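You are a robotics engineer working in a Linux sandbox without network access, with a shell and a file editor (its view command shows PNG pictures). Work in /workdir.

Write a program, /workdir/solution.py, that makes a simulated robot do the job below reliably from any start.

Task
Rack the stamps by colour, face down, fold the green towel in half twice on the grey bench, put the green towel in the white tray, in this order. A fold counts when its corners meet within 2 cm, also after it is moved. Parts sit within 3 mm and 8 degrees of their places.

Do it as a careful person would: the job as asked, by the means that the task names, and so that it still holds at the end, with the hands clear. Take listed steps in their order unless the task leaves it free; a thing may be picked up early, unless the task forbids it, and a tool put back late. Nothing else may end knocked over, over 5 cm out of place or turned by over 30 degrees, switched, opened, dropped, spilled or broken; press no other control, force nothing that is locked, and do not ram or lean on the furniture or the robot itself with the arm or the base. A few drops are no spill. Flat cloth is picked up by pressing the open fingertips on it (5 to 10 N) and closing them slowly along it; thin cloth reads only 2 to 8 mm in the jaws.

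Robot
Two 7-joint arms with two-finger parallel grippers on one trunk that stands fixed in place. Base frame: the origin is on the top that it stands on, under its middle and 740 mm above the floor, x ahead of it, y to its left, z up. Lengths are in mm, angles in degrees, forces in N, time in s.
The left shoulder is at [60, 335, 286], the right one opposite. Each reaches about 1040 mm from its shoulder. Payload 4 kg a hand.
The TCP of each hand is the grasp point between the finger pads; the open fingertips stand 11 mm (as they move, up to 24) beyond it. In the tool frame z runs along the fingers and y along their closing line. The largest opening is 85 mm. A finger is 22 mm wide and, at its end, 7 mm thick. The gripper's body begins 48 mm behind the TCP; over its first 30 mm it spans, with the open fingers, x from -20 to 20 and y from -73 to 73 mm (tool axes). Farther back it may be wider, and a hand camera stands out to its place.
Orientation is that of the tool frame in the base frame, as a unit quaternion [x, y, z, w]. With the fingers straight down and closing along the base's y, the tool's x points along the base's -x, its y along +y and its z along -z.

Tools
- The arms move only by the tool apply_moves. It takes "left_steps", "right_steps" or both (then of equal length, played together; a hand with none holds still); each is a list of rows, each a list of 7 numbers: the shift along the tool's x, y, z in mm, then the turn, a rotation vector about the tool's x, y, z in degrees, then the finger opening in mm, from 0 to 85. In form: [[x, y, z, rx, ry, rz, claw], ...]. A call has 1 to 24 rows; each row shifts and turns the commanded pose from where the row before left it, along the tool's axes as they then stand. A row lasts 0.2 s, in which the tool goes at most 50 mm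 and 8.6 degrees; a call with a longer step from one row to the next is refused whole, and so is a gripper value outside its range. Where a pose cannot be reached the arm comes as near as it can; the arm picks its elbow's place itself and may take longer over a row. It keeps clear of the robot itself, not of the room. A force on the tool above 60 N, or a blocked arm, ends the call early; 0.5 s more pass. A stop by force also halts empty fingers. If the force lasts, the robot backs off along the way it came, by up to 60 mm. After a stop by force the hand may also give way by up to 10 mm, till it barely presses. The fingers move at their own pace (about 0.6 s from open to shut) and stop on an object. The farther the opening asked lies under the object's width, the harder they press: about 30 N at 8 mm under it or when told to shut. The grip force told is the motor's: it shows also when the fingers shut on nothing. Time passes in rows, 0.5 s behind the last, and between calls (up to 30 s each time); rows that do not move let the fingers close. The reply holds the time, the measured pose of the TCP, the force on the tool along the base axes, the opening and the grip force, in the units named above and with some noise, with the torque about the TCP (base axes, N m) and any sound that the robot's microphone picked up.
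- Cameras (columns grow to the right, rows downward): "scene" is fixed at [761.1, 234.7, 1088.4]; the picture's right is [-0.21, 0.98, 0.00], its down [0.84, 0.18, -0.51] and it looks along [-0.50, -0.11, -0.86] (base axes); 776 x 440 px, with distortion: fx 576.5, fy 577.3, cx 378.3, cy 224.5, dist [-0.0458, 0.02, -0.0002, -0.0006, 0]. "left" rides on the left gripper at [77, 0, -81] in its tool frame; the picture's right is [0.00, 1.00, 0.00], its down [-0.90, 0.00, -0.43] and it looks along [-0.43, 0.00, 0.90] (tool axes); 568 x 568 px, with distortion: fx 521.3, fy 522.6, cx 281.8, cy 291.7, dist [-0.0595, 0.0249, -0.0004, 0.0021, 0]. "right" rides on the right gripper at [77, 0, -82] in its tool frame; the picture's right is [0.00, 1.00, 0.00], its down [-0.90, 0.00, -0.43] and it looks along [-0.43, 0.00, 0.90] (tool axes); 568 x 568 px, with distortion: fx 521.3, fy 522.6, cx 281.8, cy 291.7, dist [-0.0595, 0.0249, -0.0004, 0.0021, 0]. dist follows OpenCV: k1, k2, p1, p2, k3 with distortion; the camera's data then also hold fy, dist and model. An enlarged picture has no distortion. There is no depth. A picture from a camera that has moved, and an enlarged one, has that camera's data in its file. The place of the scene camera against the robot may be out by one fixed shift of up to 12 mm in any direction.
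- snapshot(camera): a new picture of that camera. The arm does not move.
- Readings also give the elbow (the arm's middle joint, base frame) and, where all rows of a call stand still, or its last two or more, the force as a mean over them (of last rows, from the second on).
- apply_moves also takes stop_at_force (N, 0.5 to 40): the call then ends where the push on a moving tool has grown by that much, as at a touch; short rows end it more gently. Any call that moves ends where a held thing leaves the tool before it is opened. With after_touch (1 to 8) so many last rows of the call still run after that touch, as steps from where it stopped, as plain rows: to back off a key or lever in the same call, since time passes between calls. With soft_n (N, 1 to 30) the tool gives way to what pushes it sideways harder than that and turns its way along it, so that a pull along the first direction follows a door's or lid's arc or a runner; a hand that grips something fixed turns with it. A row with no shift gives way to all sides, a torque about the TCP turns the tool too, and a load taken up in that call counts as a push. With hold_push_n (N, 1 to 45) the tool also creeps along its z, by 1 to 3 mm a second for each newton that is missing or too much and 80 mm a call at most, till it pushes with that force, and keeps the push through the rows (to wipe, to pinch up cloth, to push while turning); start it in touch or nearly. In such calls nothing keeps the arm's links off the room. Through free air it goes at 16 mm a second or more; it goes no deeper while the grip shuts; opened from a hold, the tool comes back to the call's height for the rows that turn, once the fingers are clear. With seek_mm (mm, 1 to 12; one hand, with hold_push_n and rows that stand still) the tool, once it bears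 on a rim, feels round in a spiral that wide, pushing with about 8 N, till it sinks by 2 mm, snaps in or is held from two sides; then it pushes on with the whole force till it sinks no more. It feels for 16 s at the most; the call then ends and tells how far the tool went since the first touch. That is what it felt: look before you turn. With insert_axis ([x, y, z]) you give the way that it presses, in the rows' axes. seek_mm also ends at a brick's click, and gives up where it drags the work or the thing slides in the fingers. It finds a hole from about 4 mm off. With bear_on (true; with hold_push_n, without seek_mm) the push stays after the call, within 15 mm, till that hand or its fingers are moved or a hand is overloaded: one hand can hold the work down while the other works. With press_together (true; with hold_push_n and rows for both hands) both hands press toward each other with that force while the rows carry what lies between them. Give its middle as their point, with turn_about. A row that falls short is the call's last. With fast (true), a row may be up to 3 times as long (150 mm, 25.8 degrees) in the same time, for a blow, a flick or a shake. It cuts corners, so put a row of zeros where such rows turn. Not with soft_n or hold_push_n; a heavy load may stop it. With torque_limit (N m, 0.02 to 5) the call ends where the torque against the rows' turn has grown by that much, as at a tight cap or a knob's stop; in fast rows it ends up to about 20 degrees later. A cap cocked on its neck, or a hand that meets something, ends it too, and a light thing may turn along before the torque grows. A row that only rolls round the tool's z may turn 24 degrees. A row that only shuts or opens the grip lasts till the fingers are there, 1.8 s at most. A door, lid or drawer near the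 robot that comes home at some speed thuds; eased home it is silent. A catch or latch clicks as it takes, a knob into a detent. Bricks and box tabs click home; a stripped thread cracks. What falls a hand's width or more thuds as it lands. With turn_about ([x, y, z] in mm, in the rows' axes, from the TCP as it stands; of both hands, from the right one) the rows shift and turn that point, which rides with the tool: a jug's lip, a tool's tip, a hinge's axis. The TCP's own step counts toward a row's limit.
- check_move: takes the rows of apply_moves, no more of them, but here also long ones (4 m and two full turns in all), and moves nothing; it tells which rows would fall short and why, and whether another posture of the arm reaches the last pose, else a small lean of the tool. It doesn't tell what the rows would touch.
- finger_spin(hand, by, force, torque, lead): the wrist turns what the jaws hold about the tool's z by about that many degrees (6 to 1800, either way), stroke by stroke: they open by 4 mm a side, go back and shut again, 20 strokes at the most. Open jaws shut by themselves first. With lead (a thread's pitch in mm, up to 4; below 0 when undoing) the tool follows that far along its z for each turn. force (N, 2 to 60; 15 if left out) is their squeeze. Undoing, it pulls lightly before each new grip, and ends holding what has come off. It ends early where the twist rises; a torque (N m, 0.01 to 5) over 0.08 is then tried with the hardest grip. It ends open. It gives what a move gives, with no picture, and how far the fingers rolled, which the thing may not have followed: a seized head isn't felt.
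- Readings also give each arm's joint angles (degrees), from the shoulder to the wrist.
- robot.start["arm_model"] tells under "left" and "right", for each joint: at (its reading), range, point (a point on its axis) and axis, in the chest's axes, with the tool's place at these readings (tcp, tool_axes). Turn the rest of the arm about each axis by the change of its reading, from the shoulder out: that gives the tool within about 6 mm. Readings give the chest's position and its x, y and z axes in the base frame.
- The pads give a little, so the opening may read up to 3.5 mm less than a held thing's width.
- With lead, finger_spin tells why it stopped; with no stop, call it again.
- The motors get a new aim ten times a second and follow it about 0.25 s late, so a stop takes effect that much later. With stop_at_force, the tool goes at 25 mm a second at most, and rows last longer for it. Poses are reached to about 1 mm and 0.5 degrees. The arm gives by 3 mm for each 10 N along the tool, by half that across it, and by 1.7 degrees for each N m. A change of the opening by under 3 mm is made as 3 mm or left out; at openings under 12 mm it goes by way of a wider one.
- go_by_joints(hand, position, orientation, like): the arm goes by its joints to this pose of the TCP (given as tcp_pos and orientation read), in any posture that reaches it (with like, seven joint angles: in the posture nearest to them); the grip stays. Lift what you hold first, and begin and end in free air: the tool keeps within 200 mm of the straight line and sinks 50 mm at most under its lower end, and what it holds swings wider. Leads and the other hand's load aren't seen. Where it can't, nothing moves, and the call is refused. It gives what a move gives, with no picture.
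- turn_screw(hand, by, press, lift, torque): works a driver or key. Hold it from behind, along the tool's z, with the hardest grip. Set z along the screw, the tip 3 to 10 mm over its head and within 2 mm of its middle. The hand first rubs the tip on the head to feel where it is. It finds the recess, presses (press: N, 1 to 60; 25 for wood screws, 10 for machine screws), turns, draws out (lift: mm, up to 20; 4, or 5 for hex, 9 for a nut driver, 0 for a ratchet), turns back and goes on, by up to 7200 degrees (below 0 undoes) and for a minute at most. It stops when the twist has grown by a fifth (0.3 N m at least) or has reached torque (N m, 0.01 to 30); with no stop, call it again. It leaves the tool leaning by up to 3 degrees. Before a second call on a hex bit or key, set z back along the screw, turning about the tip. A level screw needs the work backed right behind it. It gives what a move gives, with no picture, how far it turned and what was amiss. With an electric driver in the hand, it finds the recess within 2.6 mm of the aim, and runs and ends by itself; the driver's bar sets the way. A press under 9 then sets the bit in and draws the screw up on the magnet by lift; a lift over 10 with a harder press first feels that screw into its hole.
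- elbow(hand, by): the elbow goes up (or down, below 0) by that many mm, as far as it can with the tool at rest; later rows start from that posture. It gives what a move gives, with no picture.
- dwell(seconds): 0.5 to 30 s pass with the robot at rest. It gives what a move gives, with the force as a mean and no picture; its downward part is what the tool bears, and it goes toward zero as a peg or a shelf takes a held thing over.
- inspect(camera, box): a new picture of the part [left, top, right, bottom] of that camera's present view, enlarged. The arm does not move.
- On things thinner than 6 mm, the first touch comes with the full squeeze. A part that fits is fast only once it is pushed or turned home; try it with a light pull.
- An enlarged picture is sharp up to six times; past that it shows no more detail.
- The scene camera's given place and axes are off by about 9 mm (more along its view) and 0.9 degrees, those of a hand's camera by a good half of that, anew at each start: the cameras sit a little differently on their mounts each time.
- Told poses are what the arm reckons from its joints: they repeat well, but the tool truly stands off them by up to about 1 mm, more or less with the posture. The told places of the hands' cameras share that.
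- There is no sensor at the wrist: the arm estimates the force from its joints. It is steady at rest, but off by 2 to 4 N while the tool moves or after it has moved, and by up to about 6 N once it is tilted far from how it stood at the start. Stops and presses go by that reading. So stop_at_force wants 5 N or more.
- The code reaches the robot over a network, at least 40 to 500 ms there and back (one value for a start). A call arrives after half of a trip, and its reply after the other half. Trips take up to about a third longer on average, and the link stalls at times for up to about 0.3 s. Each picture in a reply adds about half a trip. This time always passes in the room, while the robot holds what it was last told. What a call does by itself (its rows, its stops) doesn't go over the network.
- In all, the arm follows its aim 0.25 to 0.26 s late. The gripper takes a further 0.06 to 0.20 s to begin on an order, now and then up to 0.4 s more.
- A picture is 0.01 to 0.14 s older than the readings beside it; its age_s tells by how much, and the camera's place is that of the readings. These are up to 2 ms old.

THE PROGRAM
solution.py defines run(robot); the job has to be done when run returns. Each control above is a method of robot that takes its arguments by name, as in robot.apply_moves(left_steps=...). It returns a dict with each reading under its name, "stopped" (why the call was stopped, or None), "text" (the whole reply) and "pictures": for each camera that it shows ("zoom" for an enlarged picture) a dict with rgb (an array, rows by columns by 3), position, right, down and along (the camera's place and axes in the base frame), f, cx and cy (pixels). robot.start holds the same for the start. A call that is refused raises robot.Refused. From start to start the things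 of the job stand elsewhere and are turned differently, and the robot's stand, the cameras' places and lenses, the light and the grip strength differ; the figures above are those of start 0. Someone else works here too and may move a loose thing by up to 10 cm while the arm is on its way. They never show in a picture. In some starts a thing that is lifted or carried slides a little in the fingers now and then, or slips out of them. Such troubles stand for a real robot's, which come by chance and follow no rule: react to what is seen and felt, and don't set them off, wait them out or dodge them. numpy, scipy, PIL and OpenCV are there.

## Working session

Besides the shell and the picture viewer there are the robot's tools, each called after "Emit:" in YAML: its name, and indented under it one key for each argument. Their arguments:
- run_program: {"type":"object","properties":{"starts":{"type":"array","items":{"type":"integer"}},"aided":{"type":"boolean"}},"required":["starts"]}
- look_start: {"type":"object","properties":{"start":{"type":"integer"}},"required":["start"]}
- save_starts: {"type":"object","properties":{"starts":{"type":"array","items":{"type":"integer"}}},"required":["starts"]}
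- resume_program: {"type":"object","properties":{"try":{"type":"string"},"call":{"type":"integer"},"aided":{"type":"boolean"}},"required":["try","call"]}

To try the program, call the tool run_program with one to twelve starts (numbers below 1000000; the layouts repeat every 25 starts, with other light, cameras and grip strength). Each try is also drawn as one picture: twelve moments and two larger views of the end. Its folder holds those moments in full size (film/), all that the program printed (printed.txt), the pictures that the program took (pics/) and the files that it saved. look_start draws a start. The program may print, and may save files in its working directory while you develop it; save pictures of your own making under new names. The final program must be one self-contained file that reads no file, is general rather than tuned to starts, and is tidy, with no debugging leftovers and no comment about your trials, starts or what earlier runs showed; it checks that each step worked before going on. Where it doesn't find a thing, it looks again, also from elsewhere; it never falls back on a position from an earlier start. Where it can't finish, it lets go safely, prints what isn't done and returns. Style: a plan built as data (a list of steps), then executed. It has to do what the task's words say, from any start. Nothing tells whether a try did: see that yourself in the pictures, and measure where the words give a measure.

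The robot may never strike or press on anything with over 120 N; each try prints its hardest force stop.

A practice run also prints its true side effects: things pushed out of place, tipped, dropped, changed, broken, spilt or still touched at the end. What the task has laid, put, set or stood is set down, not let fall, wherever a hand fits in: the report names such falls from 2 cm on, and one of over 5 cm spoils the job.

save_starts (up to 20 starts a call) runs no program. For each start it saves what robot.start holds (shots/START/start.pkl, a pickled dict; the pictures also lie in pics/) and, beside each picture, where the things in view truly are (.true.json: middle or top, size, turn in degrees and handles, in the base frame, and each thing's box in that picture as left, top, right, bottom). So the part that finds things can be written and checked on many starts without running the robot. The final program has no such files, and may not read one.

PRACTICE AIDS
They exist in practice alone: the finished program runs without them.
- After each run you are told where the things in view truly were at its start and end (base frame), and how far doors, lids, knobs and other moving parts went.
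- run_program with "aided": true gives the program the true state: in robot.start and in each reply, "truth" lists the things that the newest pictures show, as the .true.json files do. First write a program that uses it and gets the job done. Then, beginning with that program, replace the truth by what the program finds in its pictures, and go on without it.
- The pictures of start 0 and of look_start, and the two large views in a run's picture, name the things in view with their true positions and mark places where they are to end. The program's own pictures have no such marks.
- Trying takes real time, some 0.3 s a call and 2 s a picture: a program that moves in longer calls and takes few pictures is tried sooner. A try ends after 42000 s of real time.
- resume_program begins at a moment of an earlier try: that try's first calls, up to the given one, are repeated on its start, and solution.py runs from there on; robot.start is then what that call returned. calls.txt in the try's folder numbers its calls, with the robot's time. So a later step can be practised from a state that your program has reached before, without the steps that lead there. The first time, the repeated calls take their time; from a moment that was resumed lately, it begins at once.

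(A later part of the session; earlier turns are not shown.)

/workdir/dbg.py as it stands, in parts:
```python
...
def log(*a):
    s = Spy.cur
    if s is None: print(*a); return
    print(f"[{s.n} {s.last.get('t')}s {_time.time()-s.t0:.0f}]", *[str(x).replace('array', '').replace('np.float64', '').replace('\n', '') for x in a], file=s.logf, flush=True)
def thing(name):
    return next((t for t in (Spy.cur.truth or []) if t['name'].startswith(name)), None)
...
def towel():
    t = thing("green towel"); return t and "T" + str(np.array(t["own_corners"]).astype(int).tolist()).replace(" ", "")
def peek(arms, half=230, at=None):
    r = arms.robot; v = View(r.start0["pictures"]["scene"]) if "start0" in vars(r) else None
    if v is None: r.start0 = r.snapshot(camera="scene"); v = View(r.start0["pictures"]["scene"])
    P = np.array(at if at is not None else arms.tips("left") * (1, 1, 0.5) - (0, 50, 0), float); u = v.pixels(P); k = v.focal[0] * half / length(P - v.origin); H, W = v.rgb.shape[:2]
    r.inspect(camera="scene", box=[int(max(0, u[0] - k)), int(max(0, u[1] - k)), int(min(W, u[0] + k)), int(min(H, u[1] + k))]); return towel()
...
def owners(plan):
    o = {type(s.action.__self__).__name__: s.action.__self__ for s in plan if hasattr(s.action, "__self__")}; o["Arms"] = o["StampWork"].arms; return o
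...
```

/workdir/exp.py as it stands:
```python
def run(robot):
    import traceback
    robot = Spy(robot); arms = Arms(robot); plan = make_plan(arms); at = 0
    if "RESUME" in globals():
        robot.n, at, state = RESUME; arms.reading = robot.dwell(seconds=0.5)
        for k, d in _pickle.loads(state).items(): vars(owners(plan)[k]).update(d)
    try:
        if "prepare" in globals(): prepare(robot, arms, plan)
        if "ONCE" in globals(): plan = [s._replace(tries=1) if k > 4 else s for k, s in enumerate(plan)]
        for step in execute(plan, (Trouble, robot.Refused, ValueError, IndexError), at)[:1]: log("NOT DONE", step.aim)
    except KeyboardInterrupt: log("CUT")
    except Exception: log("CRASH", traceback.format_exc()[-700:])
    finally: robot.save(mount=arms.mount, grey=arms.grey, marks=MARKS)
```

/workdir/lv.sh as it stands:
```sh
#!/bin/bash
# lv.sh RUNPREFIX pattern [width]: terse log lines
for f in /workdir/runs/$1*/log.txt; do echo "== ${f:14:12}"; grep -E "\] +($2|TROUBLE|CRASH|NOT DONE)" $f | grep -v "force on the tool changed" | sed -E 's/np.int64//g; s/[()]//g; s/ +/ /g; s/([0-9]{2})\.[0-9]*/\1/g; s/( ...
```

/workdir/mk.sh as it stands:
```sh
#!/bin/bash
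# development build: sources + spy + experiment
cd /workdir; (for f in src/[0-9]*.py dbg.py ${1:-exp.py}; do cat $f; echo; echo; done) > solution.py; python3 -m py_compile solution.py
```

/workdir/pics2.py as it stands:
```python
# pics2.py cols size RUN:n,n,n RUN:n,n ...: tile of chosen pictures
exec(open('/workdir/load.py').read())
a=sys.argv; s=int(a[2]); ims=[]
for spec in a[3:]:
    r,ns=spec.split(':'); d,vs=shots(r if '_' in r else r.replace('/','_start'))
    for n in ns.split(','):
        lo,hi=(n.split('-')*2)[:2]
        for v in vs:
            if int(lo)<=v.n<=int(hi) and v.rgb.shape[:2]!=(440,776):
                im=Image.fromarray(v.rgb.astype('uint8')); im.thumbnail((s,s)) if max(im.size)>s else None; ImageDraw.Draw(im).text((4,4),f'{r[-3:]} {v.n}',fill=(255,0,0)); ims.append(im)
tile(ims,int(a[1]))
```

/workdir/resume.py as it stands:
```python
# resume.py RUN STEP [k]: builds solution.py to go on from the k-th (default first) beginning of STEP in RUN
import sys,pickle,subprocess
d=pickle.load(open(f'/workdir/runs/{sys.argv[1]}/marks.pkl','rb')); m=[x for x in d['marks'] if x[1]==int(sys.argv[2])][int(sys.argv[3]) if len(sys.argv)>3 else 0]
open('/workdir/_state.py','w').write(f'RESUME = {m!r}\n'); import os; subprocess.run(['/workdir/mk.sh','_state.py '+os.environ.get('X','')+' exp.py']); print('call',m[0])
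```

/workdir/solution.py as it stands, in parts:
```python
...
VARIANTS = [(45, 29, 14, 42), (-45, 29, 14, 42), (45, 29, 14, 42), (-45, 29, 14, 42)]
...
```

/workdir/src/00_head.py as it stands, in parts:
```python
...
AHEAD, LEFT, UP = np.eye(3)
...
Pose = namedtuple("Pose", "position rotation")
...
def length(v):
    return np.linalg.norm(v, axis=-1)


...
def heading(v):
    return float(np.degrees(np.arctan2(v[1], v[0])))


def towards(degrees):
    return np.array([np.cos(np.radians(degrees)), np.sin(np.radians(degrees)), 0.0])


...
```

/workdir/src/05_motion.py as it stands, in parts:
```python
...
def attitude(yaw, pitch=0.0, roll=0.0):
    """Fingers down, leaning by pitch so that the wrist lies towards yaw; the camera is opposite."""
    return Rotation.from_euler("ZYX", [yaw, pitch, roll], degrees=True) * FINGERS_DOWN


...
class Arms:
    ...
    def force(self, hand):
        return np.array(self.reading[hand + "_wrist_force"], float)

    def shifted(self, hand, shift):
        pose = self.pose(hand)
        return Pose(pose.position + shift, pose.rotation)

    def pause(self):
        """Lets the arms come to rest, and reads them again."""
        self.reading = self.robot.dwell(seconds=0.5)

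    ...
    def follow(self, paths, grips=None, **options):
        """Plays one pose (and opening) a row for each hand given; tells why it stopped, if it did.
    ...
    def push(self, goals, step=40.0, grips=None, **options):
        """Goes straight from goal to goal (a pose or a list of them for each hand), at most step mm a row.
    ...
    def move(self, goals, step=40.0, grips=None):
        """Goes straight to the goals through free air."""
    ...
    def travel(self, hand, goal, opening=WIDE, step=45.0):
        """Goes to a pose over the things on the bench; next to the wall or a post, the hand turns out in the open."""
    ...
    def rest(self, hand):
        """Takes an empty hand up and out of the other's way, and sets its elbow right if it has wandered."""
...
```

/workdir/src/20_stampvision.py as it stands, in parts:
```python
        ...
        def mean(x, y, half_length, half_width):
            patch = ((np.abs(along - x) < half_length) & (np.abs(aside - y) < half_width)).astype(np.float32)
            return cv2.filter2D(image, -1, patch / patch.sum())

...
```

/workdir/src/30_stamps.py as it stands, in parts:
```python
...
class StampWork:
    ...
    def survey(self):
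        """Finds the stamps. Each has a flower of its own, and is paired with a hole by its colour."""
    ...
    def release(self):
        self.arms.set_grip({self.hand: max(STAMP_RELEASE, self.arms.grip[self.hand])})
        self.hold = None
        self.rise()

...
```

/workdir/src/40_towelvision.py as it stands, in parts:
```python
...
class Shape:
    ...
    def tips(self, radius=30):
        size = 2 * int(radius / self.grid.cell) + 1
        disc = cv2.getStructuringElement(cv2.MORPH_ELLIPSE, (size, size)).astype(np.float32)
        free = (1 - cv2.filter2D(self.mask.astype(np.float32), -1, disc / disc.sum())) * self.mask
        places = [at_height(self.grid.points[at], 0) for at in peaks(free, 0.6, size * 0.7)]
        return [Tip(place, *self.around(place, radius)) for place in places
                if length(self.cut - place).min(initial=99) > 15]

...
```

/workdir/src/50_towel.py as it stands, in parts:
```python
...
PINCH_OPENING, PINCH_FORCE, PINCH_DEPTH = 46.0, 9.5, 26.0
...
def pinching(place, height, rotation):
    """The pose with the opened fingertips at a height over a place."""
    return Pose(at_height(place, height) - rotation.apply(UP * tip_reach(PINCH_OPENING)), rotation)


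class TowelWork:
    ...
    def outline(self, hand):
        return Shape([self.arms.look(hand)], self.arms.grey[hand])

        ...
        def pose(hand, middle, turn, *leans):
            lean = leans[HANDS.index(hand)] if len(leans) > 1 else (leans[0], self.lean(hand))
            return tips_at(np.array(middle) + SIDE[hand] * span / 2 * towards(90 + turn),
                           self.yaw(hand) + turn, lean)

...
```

View /workdir/view/a.png

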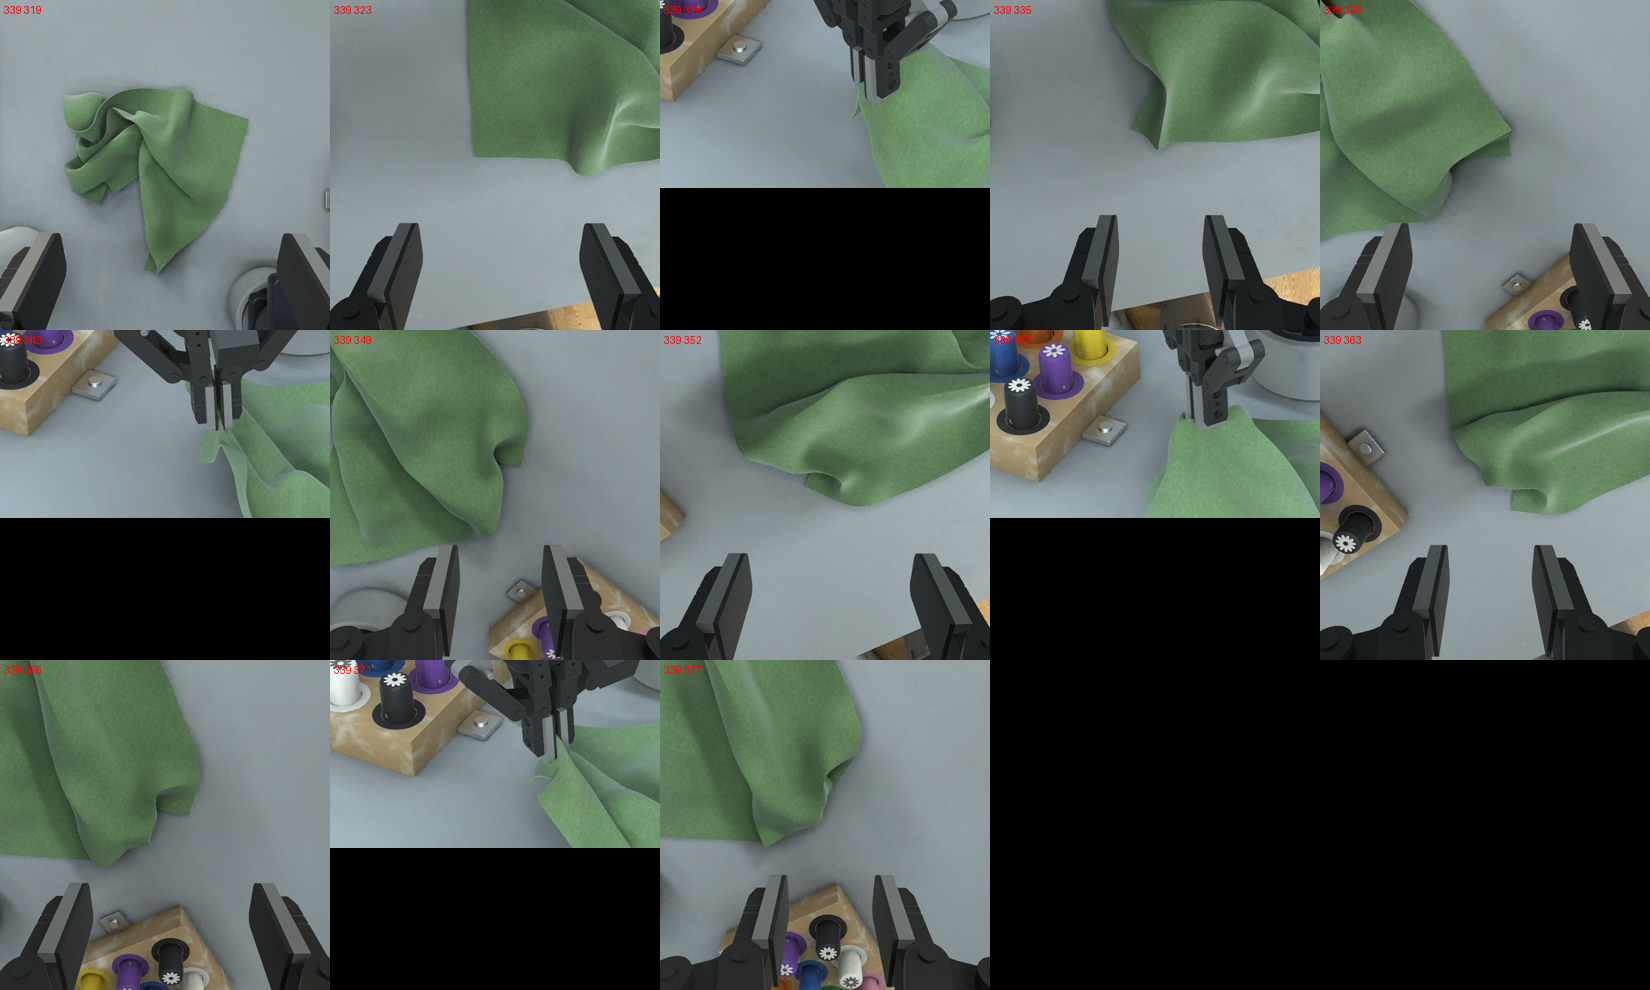

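```bash
cd /workdir && cat > t_sk2.py <<'EOF'
import glob,re,sys,json,numpy as np,collections
num=lambda s:[float(x) for x in re.findall(r'-?\d+\.?\d*',s.replace('int64',''))]
R=[]
for f in sorted(glob.glob('/workdir/runs/0[567]*/log.txt')):
    if int(f[14:17]) in (72,73,74) or int(f[14:17])<52: continue
    L=open(f).read().split('\n'); P=[]; last=''
    for l in L:
        if '] pinch' in l and 'T[' in l:
            T=np.array(json.loads(l.split('T')[-1])); v=num(l.split('pinch')[1].split('T')[0]); d=np.linalg.norm(T-v[:3],axis=1); k=d.argmin()
            retry=']   shut' in last
            if retry and P: P[-1]['fail']=True
            P.append(dict(hand=l.split('pinch ')[1][0],k=k,d=d.min(),ang=v[4],h=v[3],skew=(v[5]-v[3]-180+180)%360-180,pitch=v[6],f=f[14:26],z=T[k][2],retry=retry,fail=False,off=np.array(v[:2])-T[k][:2]-0.5*np.sign(T[k][:2]),place=v[:2]))
        if ']   shut' in l and P:
            w=num(l.split('shut')[1]); p=P[-1]; p['o']=w[-1]; p['F']=w[2]; i=np.array([np.cos(np.radians(p['h'])),np.sin(np.radians(p['h']))]); e=p['off']+w[3:5]
            p['dep']=e@i; p['lat']=e@[-i[1],i[0]]; p['tz']=w[5]
        if '[stop]' not in l and '[ease]' not in l and 'elbow' not in l: last=l
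    R+=[p for p in P if 'o' in p]
def show(name,g):
    o=np.array([p['o'] for p in g]); fl=np.array([p['fail'] for p in g])
    if len(g): print(f"{name:22s} n {len(o):3d} fail {fl.mean():.2f} one {((o<2.25)&~fl).mean():.2f} two {((o>=2.25)&(o<4)&~fl).mean():.2f} thick {((o>=4)&~fl).mean():.2f}")
for nm,kk in (('floppy',1),('stiff',0)):
    G=[p for p in R if p['k']%2==kk and p['d']<=4 and not p['retry'] and (97 if kk else 85)<p['ang']<116 and p['z']<=2]
    show(nm,G)
    if kk==0: continue
    for key,bins in (('dep',(-9,-1,0,1,2,9)),('lat',(-9,-2,-.7,.7,2,9)),('ang',(97,102,104,106,109,116)),('F',(0,9.5,10.3,11.2,20)),('skew',(-50,-8,-3,3,8,50)),('pitch',(-30,-5,5,30))):
        for a,b in zip(bins,bins[1:]): show(f' {key} {a}..{b}',[p for p in G if a<=p[key]<b])
    for h in 'lr': show(' '+h,[p for p in G if p['hand']==h])
    for k in (1,3): show(f' c{k}',[p for p in G if p['k']==k])
    show('retry',[p for p in R if p['k']%2==1 and p['d']<=4 and p['retry']])
EOF
python3 t_sk2.py
```

```text
floppy                 n 121 fail 0.45 one 0.31 two 0.12 thick 0.13
 dep -9..-1            n  12 fail 0.50 one 0.25 two 0.17 thick 0.08
 dep -1..0             n  20 fail 0.60 one 0.10 two 0.20 thick 0.10
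 dep 0..1              n  24 fail 0.50 one 0.25 two 0.08 thick 0.17
 dep 1..2              n  36 fail 0.39 one 0.36 two 0.11 thick 0.14
 dep 2..9              n  29 fail 0.34 one 0.45 two 0.07 thick 0.14
 lat -9..-2            n   9 fail 0.56 one 0.11 two 0.11 thick 0.22
 lat -2..-0.7          n  27 fail 0.41 one 0.44 two 0.15 thick 0.00
 lat -0.7..0.7         n  36 fail 0.50 one 0.28 two 0.08 thick 0.14
 lat 0.7..2            n  26 fail 0.46 one 0.27 two 0.12 thick 0.15
 lat 2..9              n  23 fail 0.35 one 0.30 two 0.13 thick 0.22
 ang 97..102           n  27 fail 0.30 one 0.41 two 0.19 thick 0.11
 ang 102..104          n  24 fail 0.62 one 0.25 two 0.04 thick 0.08
 ang 104..106          n  29 fail 0.62 one 0.28 two 0.10 thick 0.00
 ang 106..109          n  23 fail 0.43 one 0.30 two 0.09 thick 0.17
 ang 109..116          n  18 fail 0.17 one 0.28 two 0.17 thick 0.39
 F 0..9.5              n  45 fail 0.49 one 0.27 two 0.13 thick 0.11
 F 9.5..10.3           n  18 fail 0.44 one 0.39 two 0.00 thick 0.17
 F 10.3..11.2          n  25 fail 0.40 one 0.28 two 0.16 thick 0.16
 F 11.2..20            n  20 fail 0.35 one 0.45 two 0.10 thick 0.10
 skew -50..-8          n   5 fail 0.20 one 0.20 two 0.60 thick 0.00
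 skew -8..-3           n   5 fail 0.60 one 0.20 two 0.00 thick 0.20
 skew -3..3            n 104 fail 0.47 one 0.32 two 0.10 thick 0.12
 skew 3..8             n   4 fail 0.25 one 0.50 two 0.00 thick 0.25
 skew 8..50            n   2 fail 0.00 one 0.00 two 0.50 thick 0.50
 pitch -30..-5         n  14 fail 0.14 one 0.43 two 0.29 thick 0.14
 pitch -5..5           n 107 fail 0.49 one 0.29 two 0.09 thick 0.13
 l                     n  47 fail 0.23 one 0.47 two 0.15 thick 0.15
 r                     n  74 fail 0.58 one 0.20 two 0.09 thick 0.12
 c1                    n  58 fail 0.31 one 0.38 two 0.14 thick 0.17
 c3                    n  63 fail 0.57 one 0.24 two 0.10 thick 0.10
retry                  n  65 fail 0.02 one 0.00 two 0.68 thick 0.31
stiff                  n 121 fail 0.02 one 0.16 two 0.59 thick 0.24
```

```bash
cd /workdir && cat > x2.py <<'EOF'
def prepare(robot, arms, plan):
    t = owners(plan)["TowelWork"]; hand = "right"; arms.rest("left"); shape = t.survey(hand)
    for skew, depth, lateral, opening, pitch in VARIANTS:
        P = np.array(thing("green towel")["own_corners"][3], float)
        tip = min(shape.tips(), key=lambda tip: length(tip.place - P))
        rotation = attitude(heading(tip.inward) + 180 + skew, pitch)
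        arms.travel(hand, pinching(tip.place + 26 * tip.inward, 130, rotation), 66)
        tip = min(t.outline(hand).tips(), key=lambda o: length(o.place - tip.place))
        h = heading(tip.inward)
        spot = tip.place + depth * tip.inward + lateral * towards(h - 90)
        log("pinch", skew, depth, lateral, opening, pitch, tip.place, round(h), round(tip.angle), towel())
        arms.move({hand: [pinching(spot, z, rotation) for z in (75, 30, 10)]}, 25, {hand: opening}); arms.pause()
        ramp = np.r_[[opening] * 6, np.arange(opening - 4, 12, -4), 0]
        arms.follow({hand: [Pose(arms.pose(hand).position, rotation)] * len(ramp)}, {hand: ramp}, hold_push_n=PINCH_FORCE + float(np.clip(arms.force(hand)[2], -3, 3)))
        o = arms.opening(hand)
        r = arms.push({hand: arms.shifted(hand, 70 * UP + 10 * tip.inward)}, 15)
        log("  shut", o, arms.opening(hand), r, peek(arms, 45, arms.tips(hand)))
        arms.push({hand: [pinching(spot - 12 * tip.inward, z, rotation) for z in (40, 18)]}, 15)
        t.release([hand], -15 * tip.inward)
        shape = t.outline(hand)
    P = np.array(thing("green towel")["own_corners"][3], float); tip = min(shape.tips(), key=lambda tip: length(tip.place - P)); log("end", tip.place, tip.angle, towel())
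    raise KeyboardInterrupt
EOF
cat > var.sh <<'EOF'
#!/bin/bash
cd /workdir; echo "VARIANTS = $1" > x3.py; X="x3.py x2.py" python3 resume.py 070_start339 5
EOF
chmod +x var.sh; ./var.sh "[(0,33,0,50,-10)]*2"
```

```text
call 309
```

Emit:
resume_program:
  try: "070_start339"
  call: 309
  aided: true

```text
start 339: the program ran to its end; ended at 560 s after 39 calls; force stops 0; side effects: none; picture: runs/075_start339/film.png
truly, at the start (base frame, mm): red clay stamp middle [355.0, -64.0, 25.0], turned -43.0 degrees; orange clay stamp middle [178.0, -294.0, 25.0], turned -168.0 degrees; yellow clay stamp middle [302.0, -68.0, 25.0], turned 75.0 degrees; green clay stamp middle [218.0, -116.0, 25.0], turned 174.0 degrees; blue clay stamp middle [204.0, -59.0, 25.0], turned 80.0 degrees; purple clay stamp middle [341.0, -181.0, 25.0], turned 127.0 degrees; pink clay stamp middle [356.0, -286.0, 25.0], turned -174.0 degrees; white clay stamp middle [231.0, -243.0, 25.0], turned -6.0 degrees; black clay stamp middle [355.0, 6.0, 25.0], turned 54.0 degrees; green towel middle [200.0, 170.0, 17.0], its own corners [[277.0, 265.0, 1.0], [185.0, 202.0, 1.0], [48.0, 164.0, 1.0], [248.0, 22.0, 1.0]], 31% lying open; grey bench top [100.0, 150.0, 0.0], turned 90.0 degrees; towel tray top [250.0, 510.0, 4.0], turned 90.0 degrees
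truly, at the end (base frame, mm): red clay stamp middle [96.0, -214.0, 33.0], turned -88.0 degrees; orange clay stamp middle [96.0, -171.0, 33.0], turned -168.0 degrees; yellow clay stamp middle [96.0, -126.0, 33.0], turned 60.0 degrees; green clay stamp middle [140.0, -215.0, 33.0], turned 171.0 degrees; blue clay stamp middle [140.0, -170.0, 33.0], turned 80.0 degrees; purple clay stamp middle [140.0, -127.0, 33.0], turned 127.0 degrees; pink clay stamp middle [183.0, -214.0, 33.0], turned 110.0 degrees; white clay stamp middle [184.0, -169.0, 33.0], turned -6.0 degrees; black clay stamp middle [184.0, -126.0, 33.0], turned 54.0 degrees; green towel middle [207.0, 156.0, 18.0], its own corners [[277.0, 265.0, 1.0], [185.0, 202.0, 1.0], [48.0, 107.0, 16.0], [259.0, -8.0, 1.0]], 33% lying open; grey bench top [100.0, 150.0, 0.0], turned 90.0 degrees; towel tray top [250.0, 510.0, 4.0], turned 90.0 degrees; white tray middle [250.0, 510.0, 15.0], turned 90.0 degrees
```

```bash
cd /workdir && ./var.sh "[(45,20,0,46,0)]*2"
```

```text
call 309
```

Emit:
resume_program:
  try: "070_start339"
  call: 309
  aided: true

```text
start 339: the program ran to its end; ended at 569 s after 40 calls; force stops 0; side effects: none; picture: runs/076_start339/film.png
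truly, at the start (base frame, mm): red clay stamp middle [355.0, -64.0, 25.0], turned -43.0 degrees; orange clay stamp middle [178.0, -294.0, 25.0], turned -168.0 degrees; yellow clay stamp middle [302.0, -68.0, 25.0], turned 75.0 degrees; green clay stamp middle [218.0, -116.0, 25.0], turned 174.0 degrees; blue clay stamp middle [204.0, -59.0, 25.0], turned 80.0 degrees; purple clay stamp middle [341.0, -181.0, 25.0], turned 127.0 degrees; pink clay stamp middle [356.0, -286.0, 25.0], turned -174.0 degrees; white clay stamp middle [231.0, -243.0, 25.0], turned -6.0 degrees; black clay stamp middle [355.0, 6.0, 25.0], turned 54.0 degrees; green towel middle [200.0, 170.0, 17.0], its own corners [[277.0, 265.0, 1.0], [185.0, 202.0, 1.0], [48.0, 164.0, 1.0], [248.0, 22.0, 1.0]], 31% lying open; grey bench top [100.0, 150.0, 0.0], turned 90.0 degrees; towel tray top [250.0, 510.0, 4.0], turned 90.0 degrees
truly, at the end (base frame, mm): red clay stamp middle [96.0, -214.0, 33.0], turned -88.0 degrees; green clay stamp middle [140.0, -215.0, 33.0], turned 171.0 degrees; blue clay stamp middle [140.0, -170.0, 33.0], turned 80.0 degrees; purple clay stamp middle [140.0, -127.0, 33.0], turned 127.0 degrees; pink clay stamp middle [183.0, -214.0, 33.0], turned 110.0 degrees; white clay stamp middle [184.0, -169.0, 33.0], turned -6.0 degrees; black clay stamp middle [184.0, -126.0, 33.0], turned 54.0 degrees; green towel middle [202.0, 152.0, 16.0], its own corners [[277.0, 265.0, 1.0], [185.0, 202.0, 1.0], [40.0, 137.0, 1.0], [263.0, -27.0, 1.0]], 39% lying open; grey bench top [100.0, 150.0, 0.0], turned 90.0 degrees; towel tray top [250.0, 510.0, 4.0], turned 90.0 degrees; white tray middle [250.0, 510.0, 15.0], turned 90.0 degrees
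```

```bash
cd /workdir && ./var.sh "[(22,28,3,46,0)]*2"
```

```text
call 309
```

Emit:
resume_program:
  try: "070_start339"
  call: 309
  aided: true

```text
start 339: the program ran to its end; ended at 563 s after 39 calls; force stops 0; side effects: none; picture: runs/077_start339/film.png
truly, at the start (base frame, mm): red clay stamp middle [355.0, -64.0, 25.0], turned -43.0 degrees; orange clay stamp middle [178.0, -294.0, 25.0], turned -168.0 degrees; yellow clay stamp middle [302.0, -68.0, 25.0], turned 75.0 degrees; green clay stamp middle [218.0, -116.0, 25.0], turned 174.0 degrees; blue clay stamp middle [204.0, -59.0, 25.0], turned 80.0 degrees; purple clay stamp middle [341.0, -181.0, 25.0], turned 127.0 degrees; pink clay stamp middle [356.0, -286.0, 25.0], turned -174.0 degrees; white clay stamp middle [231.0, -243.0, 25.0], turned -6.0 degrees; black clay stamp middle [355.0, 6.0, 25.0], turned 54.0 degrees; green towel middle [200.0, 170.0, 17.0], its own corners [[277.0, 265.0, 1.0], [185.0, 202.0, 1.0], [48.0, 164.0, 1.0], [248.0, 22.0, 1.0]], 31% lying open; grey bench top [100.0, 150.0, 0.0], turned 90.0 degrees; towel tray top [250.0, 510.0, 4.0], turned 90.0 degrees
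truly, at the end (base frame, mm): red clay stamp middle [96.0, -214.0, 33.0], turned -88.0 degrees; orange clay stamp middle [96.0, -171.0, 33.0], turned -168.0 degrees; green clay stamp middle [140.0, -215.0, 33.0], turned 171.0 degrees; blue clay stamp middle [140.0, -170.0, 33.0], turned 80.0 degrees; purple clay stamp middle [140.0, -127.0, 33.0], turned 127.0 degrees; pink clay stamp middle [183.0, -214.0, 33.0], turned 110.0 degrees; white clay stamp middle [184.0, -169.0, 33.0], turned -6.0 degrees; black clay stamp middle [184.0, -126.0, 33.0], turned 54.0 degrees; green towel middle [207.0, 154.0, 18.0], its own corners [[277.0, 265.0, 1.0], [185.0, 202.0, 1.0], [46.0, 115.0, 17.0], [285.0, -14.0, 1.0]], 36% lying open; grey bench top [100.0, 150.0, 0.0], turned 90.0 degrees; towel tray top [250.0, 510.0, 4.0], turned 90.0 degrees; white tray middle [250.0, 510.0, 15.0], turned 90.0 degrees
```

```bash
cd /workdir; for r in 075 076 077; do grep -E "pinch|shut|end|CRASH" runs/${r}_start339/log.txt | cut -c1-200; done; python3 pics2.py 6 300 075/339:322-400 076/339:322-400 077/339:322-400
```

```text
[322 516.2s 13] pinch 0 33 0 50 -10 [247.  22.   0.] 120 101 T[[277,265,1],[185,202,1],[48,164,1],[248,22,1]]
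[328 526.6s 29]   shut 2.0 2.0 None T[[277,265,1],[185,202,1],[44,149,12],[227,27,52]]
[337 538.8s 42] pinch 0 33 0 50 -10 [246.   5.   0.] 100 98 T[[277,265,1],[185,202,1],[43,151,7],[246,5,1]]
[342 551.0s 61]   shut 2.4 2.4 None T[[277,265,1],[185,202,1],[49,107,16],[240,20,72]]
[348 559.2s 74] end [258.  -9.   0.] 86.96226090541161 T[[277,265,1],[185,202,1],[48,107,16],[259,-8,1]]
[323 518.6s 15] pinch 45 20 0 46 0 [247.  22.   0.] 120 101 T[[277,265,1],[185,202,1],[48,164,1],[248,22,1]]
[329 533.4s 48]   shut 4.8 2.4 None T[[277,265,1],[185,202,1],[44,155,7],[245,45,67]]
[338 545.6s 61] pinch 45 20 0 46 0 [259.  -5.   0.] 119 104 T[[277,265,1],[185,202,1],[44,155,5],[259,-5,1]]
[343 560.4s 90]   shut 4.8 2.4 None T[[277,265,1],[185,202,1],[40,141,1],[256,19,66]]
[349 568.6s 101] end [263. -27.   0.] 97.53014912671347 T[[277,265,1],[185,202,1],[40,137,1],[263,-27,1]]
[322 516.2s 14] pinch 22 28 3 46 0 [246.  22.   0.] 118 103 T[[277,265,1],[185,202,1],[48,164,1],[248,22,1]]
[328 529.0s 36]   shut 1.6 1.6 None T[[277,265,1],[185,202,1],[44,149,12],[245,33,75]]
[337 542.0s 50] pinch 22 28 3 46 0 [262.   2.   0.] 117 101 T[[277,265,1],[185,202,1],[43,146,8],[262,2,1]]
[342 554.0s 74]   shut 2.4 2.4 None T[[277,265,1],[185,202,1],[46,117,17],[252,20,56]]
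[348 562.8s 88] end [284. -14.   0.] 88.10817649567326 T[[277,265,1],[185,202,1],[46,115,17],[285,-14,1]]
```

View /workdir/view/a.png

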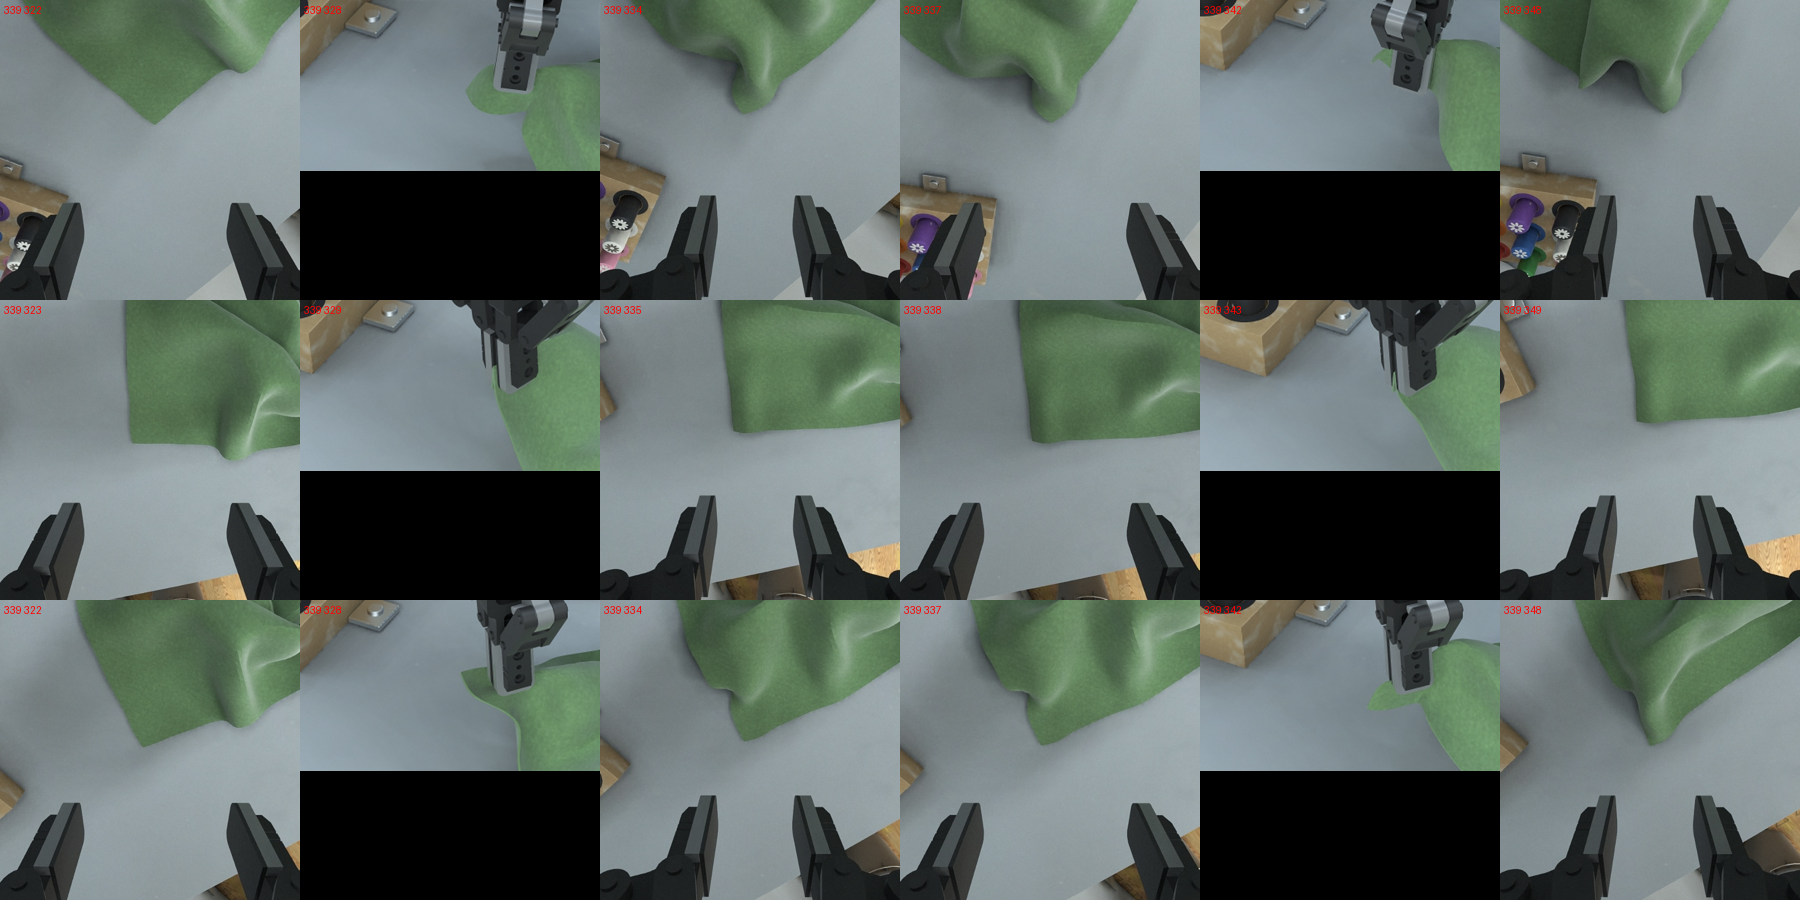

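```bash
cd /workdir; cp -r src src_good12; cat ed.py; cat src/00_head.py | sed -n 1,60p; cat t_scene.py; ./lv.sh 071_start351 'top|triangle|STEP 7|hem ' 150 | head -30
```

```text
def sub(p, old, new):
    p = '/workdir/src/' + p if '/' not in p else p; s = open(p).read(); assert s.count(old) == 1, (s.count(old), old[:60]); open(p, 'w').write(s.replace(old, new))
def between(p, a, b, new):
    p = '/workdir/src/' + p if '/' not in p else p; s = open(p).read(); assert s.count(a) == 1, (s.count(a), a); i = s.index(a); j = s.index(b, i + len(a)) if b else len(s); open(p, 'w').write(s[:i] + new + s[j:])
M, V, SV, S, TV, T, P = '05_motion.py', '10_vision.py', '20_stampvision.py', '30_stamps.py', '40_towelvision.py', '50_towel.py', '90_plan.py'
"""Racks the stamps by colour, folds the towel in half twice and lays it in the tray."""
import copy
import itertools
from collections import namedtuple

import cv2
import numpy as np
from scipy import ndimage, optimize
from scipy.spatial.transform import Rotation

# The robot (mm, degrees).
HANDS = ("left", "right")
SIDE = {"left": 1, "right": -1}
SHOULDER = {hand: np.array([60.0, 330.0 * SIDE[hand], 286.0]) for hand in HANDS}
UPPER_ARM, FOREARM, WRIST = 420.8, 314.4, 309.5
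CAMERA_AT = np.array([77.0, 0.0, -81.0])
CAMERA_LEAN = 25.5
FINGERS_DOWN = Rotation.from_quat([0, 1, 0, 0])
RESTING_PLACE = {"left": (440, 560, 180), "right": (520, -210, 180)}
WIDE = 85.0
AHEAD, LEFT, UP = np.eye(3)

# The fixed bench, which has a wall along its right edge, and the sizes of the parts.
BENCH_LOW, BENCH_HIGH = np.array([-245.0, -445.0]), np.array([445.0, 745.0])
STAMP_RADIUS, STAMP_HEIGHT = 11.0, 50.0
RACK_HEIGHT, RACK_PITCH, RING_RADIUS, RING_MIDDLE = 30.0, 44.0, 18.0, 15.3
HOLE_DEPTH = 22.0
TOWEL_WIDTH, TOWEL_LENGTH = 290.0, 385.0
TRAY_SIZE, TRAY_HEIGHT, TRAY_FLOOR = np.array([280.0, 230.0]), 30.0, 4.0

Pose = namedtuple("Pose", "position rotation")


class Trouble(Exception):
    """A step did not work as it should."""


def unit(v):
    v = np.asarray(v, float)
    return v / np.maximum(np.linalg.norm(v, axis=-1, keepdims=True), 1e-9)


def length(v):
    return np.linalg.norm(v, axis=-1)


def at_height(place, z):
    return np.array([place[0], place[1], z], float)


def heading(v):
    return float(np.degrees(np.arctan2(v[1], v[0])))


def towards(degrees):
    return np.array([np.cos(np.radians(degrees)), np.sin(np.radians(degrees)), 0.0])


def wrapped(degrees):
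    return (degrees + 180) % 360 - 180
import glob,json,numpy as np,re
seen={}
for f in sorted(glob.glob('runs/*/pics/*scene.json')+glob.glob('shots/*/pics/*scene.json')):
    m=re.search(r'start(\d+)|shots/(\d+)',f); k=int(m.group(1) or m.group(2))
    if k not in seen:
        d=json.load(open(f)); seen[k]=(np.round(d['position']).astype(int).tolist(),np.round(d['along'],2).tolist(),round(d['f']))
P=np.array([v[0] for v in seen.values()]); print(len(P)); az=np.degrees(np.arctan2(P[:,1]-150,P[:,0]-200)); print(np.histogram(az,np.arange(-180,181,15))[0])
for k,a in zip(seen,az):
    if abs(a)>25: print(k,seen[k],round(a))
== 071_start351
346 STEP 7 take the towel by a short side
358 TROUBLE take the towel by a short side no free corner of the towel is to be seen
377 STEP 7 take the towel by a short side
391 TROUBLE take the towel by a short side no free corner of the towel is to be seen
419 STEP 7 take the towel by a short side
431 TROUBLE take the towel by a short side no free corner of the towel is to be seen
450 STEP 7 take the towel by a short side
465 TROUBLE take the towel by a short side no free corner of the towel is to be seen
494 STEP 7 take the towel by a short side
507 TROUBLE take the towel by a short side no free corner of the towel is to be seen
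526 STEP 7 take the towel by a short side
540 TROUBLE take the towel by a short side no free corner of the towel is to be seen
568 STEP 7 take the towel by a short side
580 TROUBLE take the towel by a short side no free corner of the towel is to be seen
609 STEP 7 take the towel by a short side
624 TROUBLE take the towel by a short side no free corner of the towel is to be seen
652 STEP 7 take the towel by a short side
664 TROUBLE take the towel by a short side no free corner of the towel is to be seen
708 STEP 7 take the towel by a short side
721 TROUBLE take the towel by a short side no free corner of the towel is to be seen
764 STEP 7 take the towel by a short side
777 TROUBLE take the towel by a short side no free corner of the towel is to be seen
821 STEP 7 take the towel by a short side
834 TROUBLE take the towel by a short side no free corner of the towel is to be seen
```

```bash
cd /workdir && python3 t_scene.py; python3 pics2.py 4 420 071/351:356-358 071/366:350-372 070/343:345-420 | tail -3; ./lv.sh 070_start343 'top|triangle|STEP [789]|hem ' 150 | head -20;  ./lv.sh 071_start366 'top|triangle|STEP [789]|hem ' 150 | head -20
```

```text
88
[ 0  0  0  0  0  0  0  0  0  0  1  7 30 36  7  1  2  4  0  0  0  0  0  0]
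304 ([972, 527, 761], [-0.71, -0.33, -0.63], 532) 26
306 ([908, 494, 1355], [-0.49, -0.22, -0.84], 576) 26
310 ([866, 506, 920], [-0.6, -0.29, -0.75], 545) 28
314 ([432, 1077, 748], [-0.24, -0.75, -0.61], 575) 76
319 ([795, 773, 820], [-0.58, -0.48, -0.66], 548) 46
321 ([1206, 791, 899], [-0.72, -0.41, -0.56], 576) 33
322 ([1072, 868, 1034], [-0.63, -0.45, -0.64], 576) 39
333 ([1321, 872, 1398], [-0.62, -0.37, -0.69], 576) 33
339 ([1480, 823, 1240], [-0.7, -0.35, -0.62], 576) 28
340 ([996, 537, 735], [-0.73, -0.34, -0.6], 534) 26
343 ([451, 983, 866], [-0.29, -0.66, -0.69], 537) 73
344 ([869, 549, 1394], [-0.47, -0.25, -0.85], 576) 31
351 ([357, 870, 1001], [-0.26, -0.5, -0.82], 576) 78
354 ([934, 528, 814], [-0.67, -0.32, -0.67], 535) 27
356 ([808, -189, 990], [-0.48, 0.23, -0.85], 516) -29
366 ([538, 956, 828], [-0.36, -0.65, -0.67], 576) 67
367 ([941, 648, 725], [-0.7, -0.41, -0.59], 531) 34
10 ([1235, 708, 1554], [-0.57, -0.28, -0.77], 576) 28
12 ([870, 586, 855], [-0.63, -0.36, -0.69], 536) 33
15 ([918, 490, 856], [-0.65, -0.29, -0.7], 539) 25
16 ([1234, 661, 1580], [-0.56, -0.26, -0.79], 576) 26
17 ([1202, 730, 943], [-0.71, -0.38, -0.6], 576) 30
18 ([387, 971, 919], [-0.23, -0.65, -0.73], 522) 77
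22 ([921, 499, 872], [-0.64, -0.29, -0.71], 546) 26
5 ([1275, 711, 1514], [-0.59, -0.29, -0.75], 576) 28
6 ([1195, 636, 1014], [-0.69, -0.32, -0.65], 576) 26
8 ([398, 1021, 840], [-0.23, -0.7, -0.68], 531) 77
== 070_start343
375 STEP 7 take the towel by a short side
388 top left [447 189 0.] False 0.4
388 top right [361 -10 0.] False 0.3
395 triangle left [441 185 0.] 248 T[[441,185,1],[206,305,29],[273,-47,1],[228,-127,1]]
406 STEP 8 spread the towel
411 hem [0.1,[378,-49],[366,236],4,[93,95]] T[[165,-55,172],[160,207,186],[355,223,1],[360,-67,1]]
415 STEP 9 find the towel's flat side
422 hem [0.1,[361,-66],[356,221],4,[92,97]] T[[252,-45,2],[304,189,2],[355,223,1],[360,-67,1]]
== 071_start366
353 STEP 7 take the towel by a short side
366 top left [396 150 0.] False 0.4
366 top right [431 4. 0.] False 6.5
372 triangle right [442 2. 0.] 258 T[[406,148,1],[204,291,2],[441,1,1],[238,-162,42]]
386 STEP 8 spread the towel
391 hem [0.1,[363,-88],[370,205],4,[95,93]] T[[374,-90,1],[380,206,1],[164,200,170],[178,-68,198]]
395 STEP 9 find the towel's flat side
402 hem [0.2,[374,-90],[379,204],4,[91,94]] T[[374,-90,1],[380,206,1],[267,196,9],[305,-27,2]]
```

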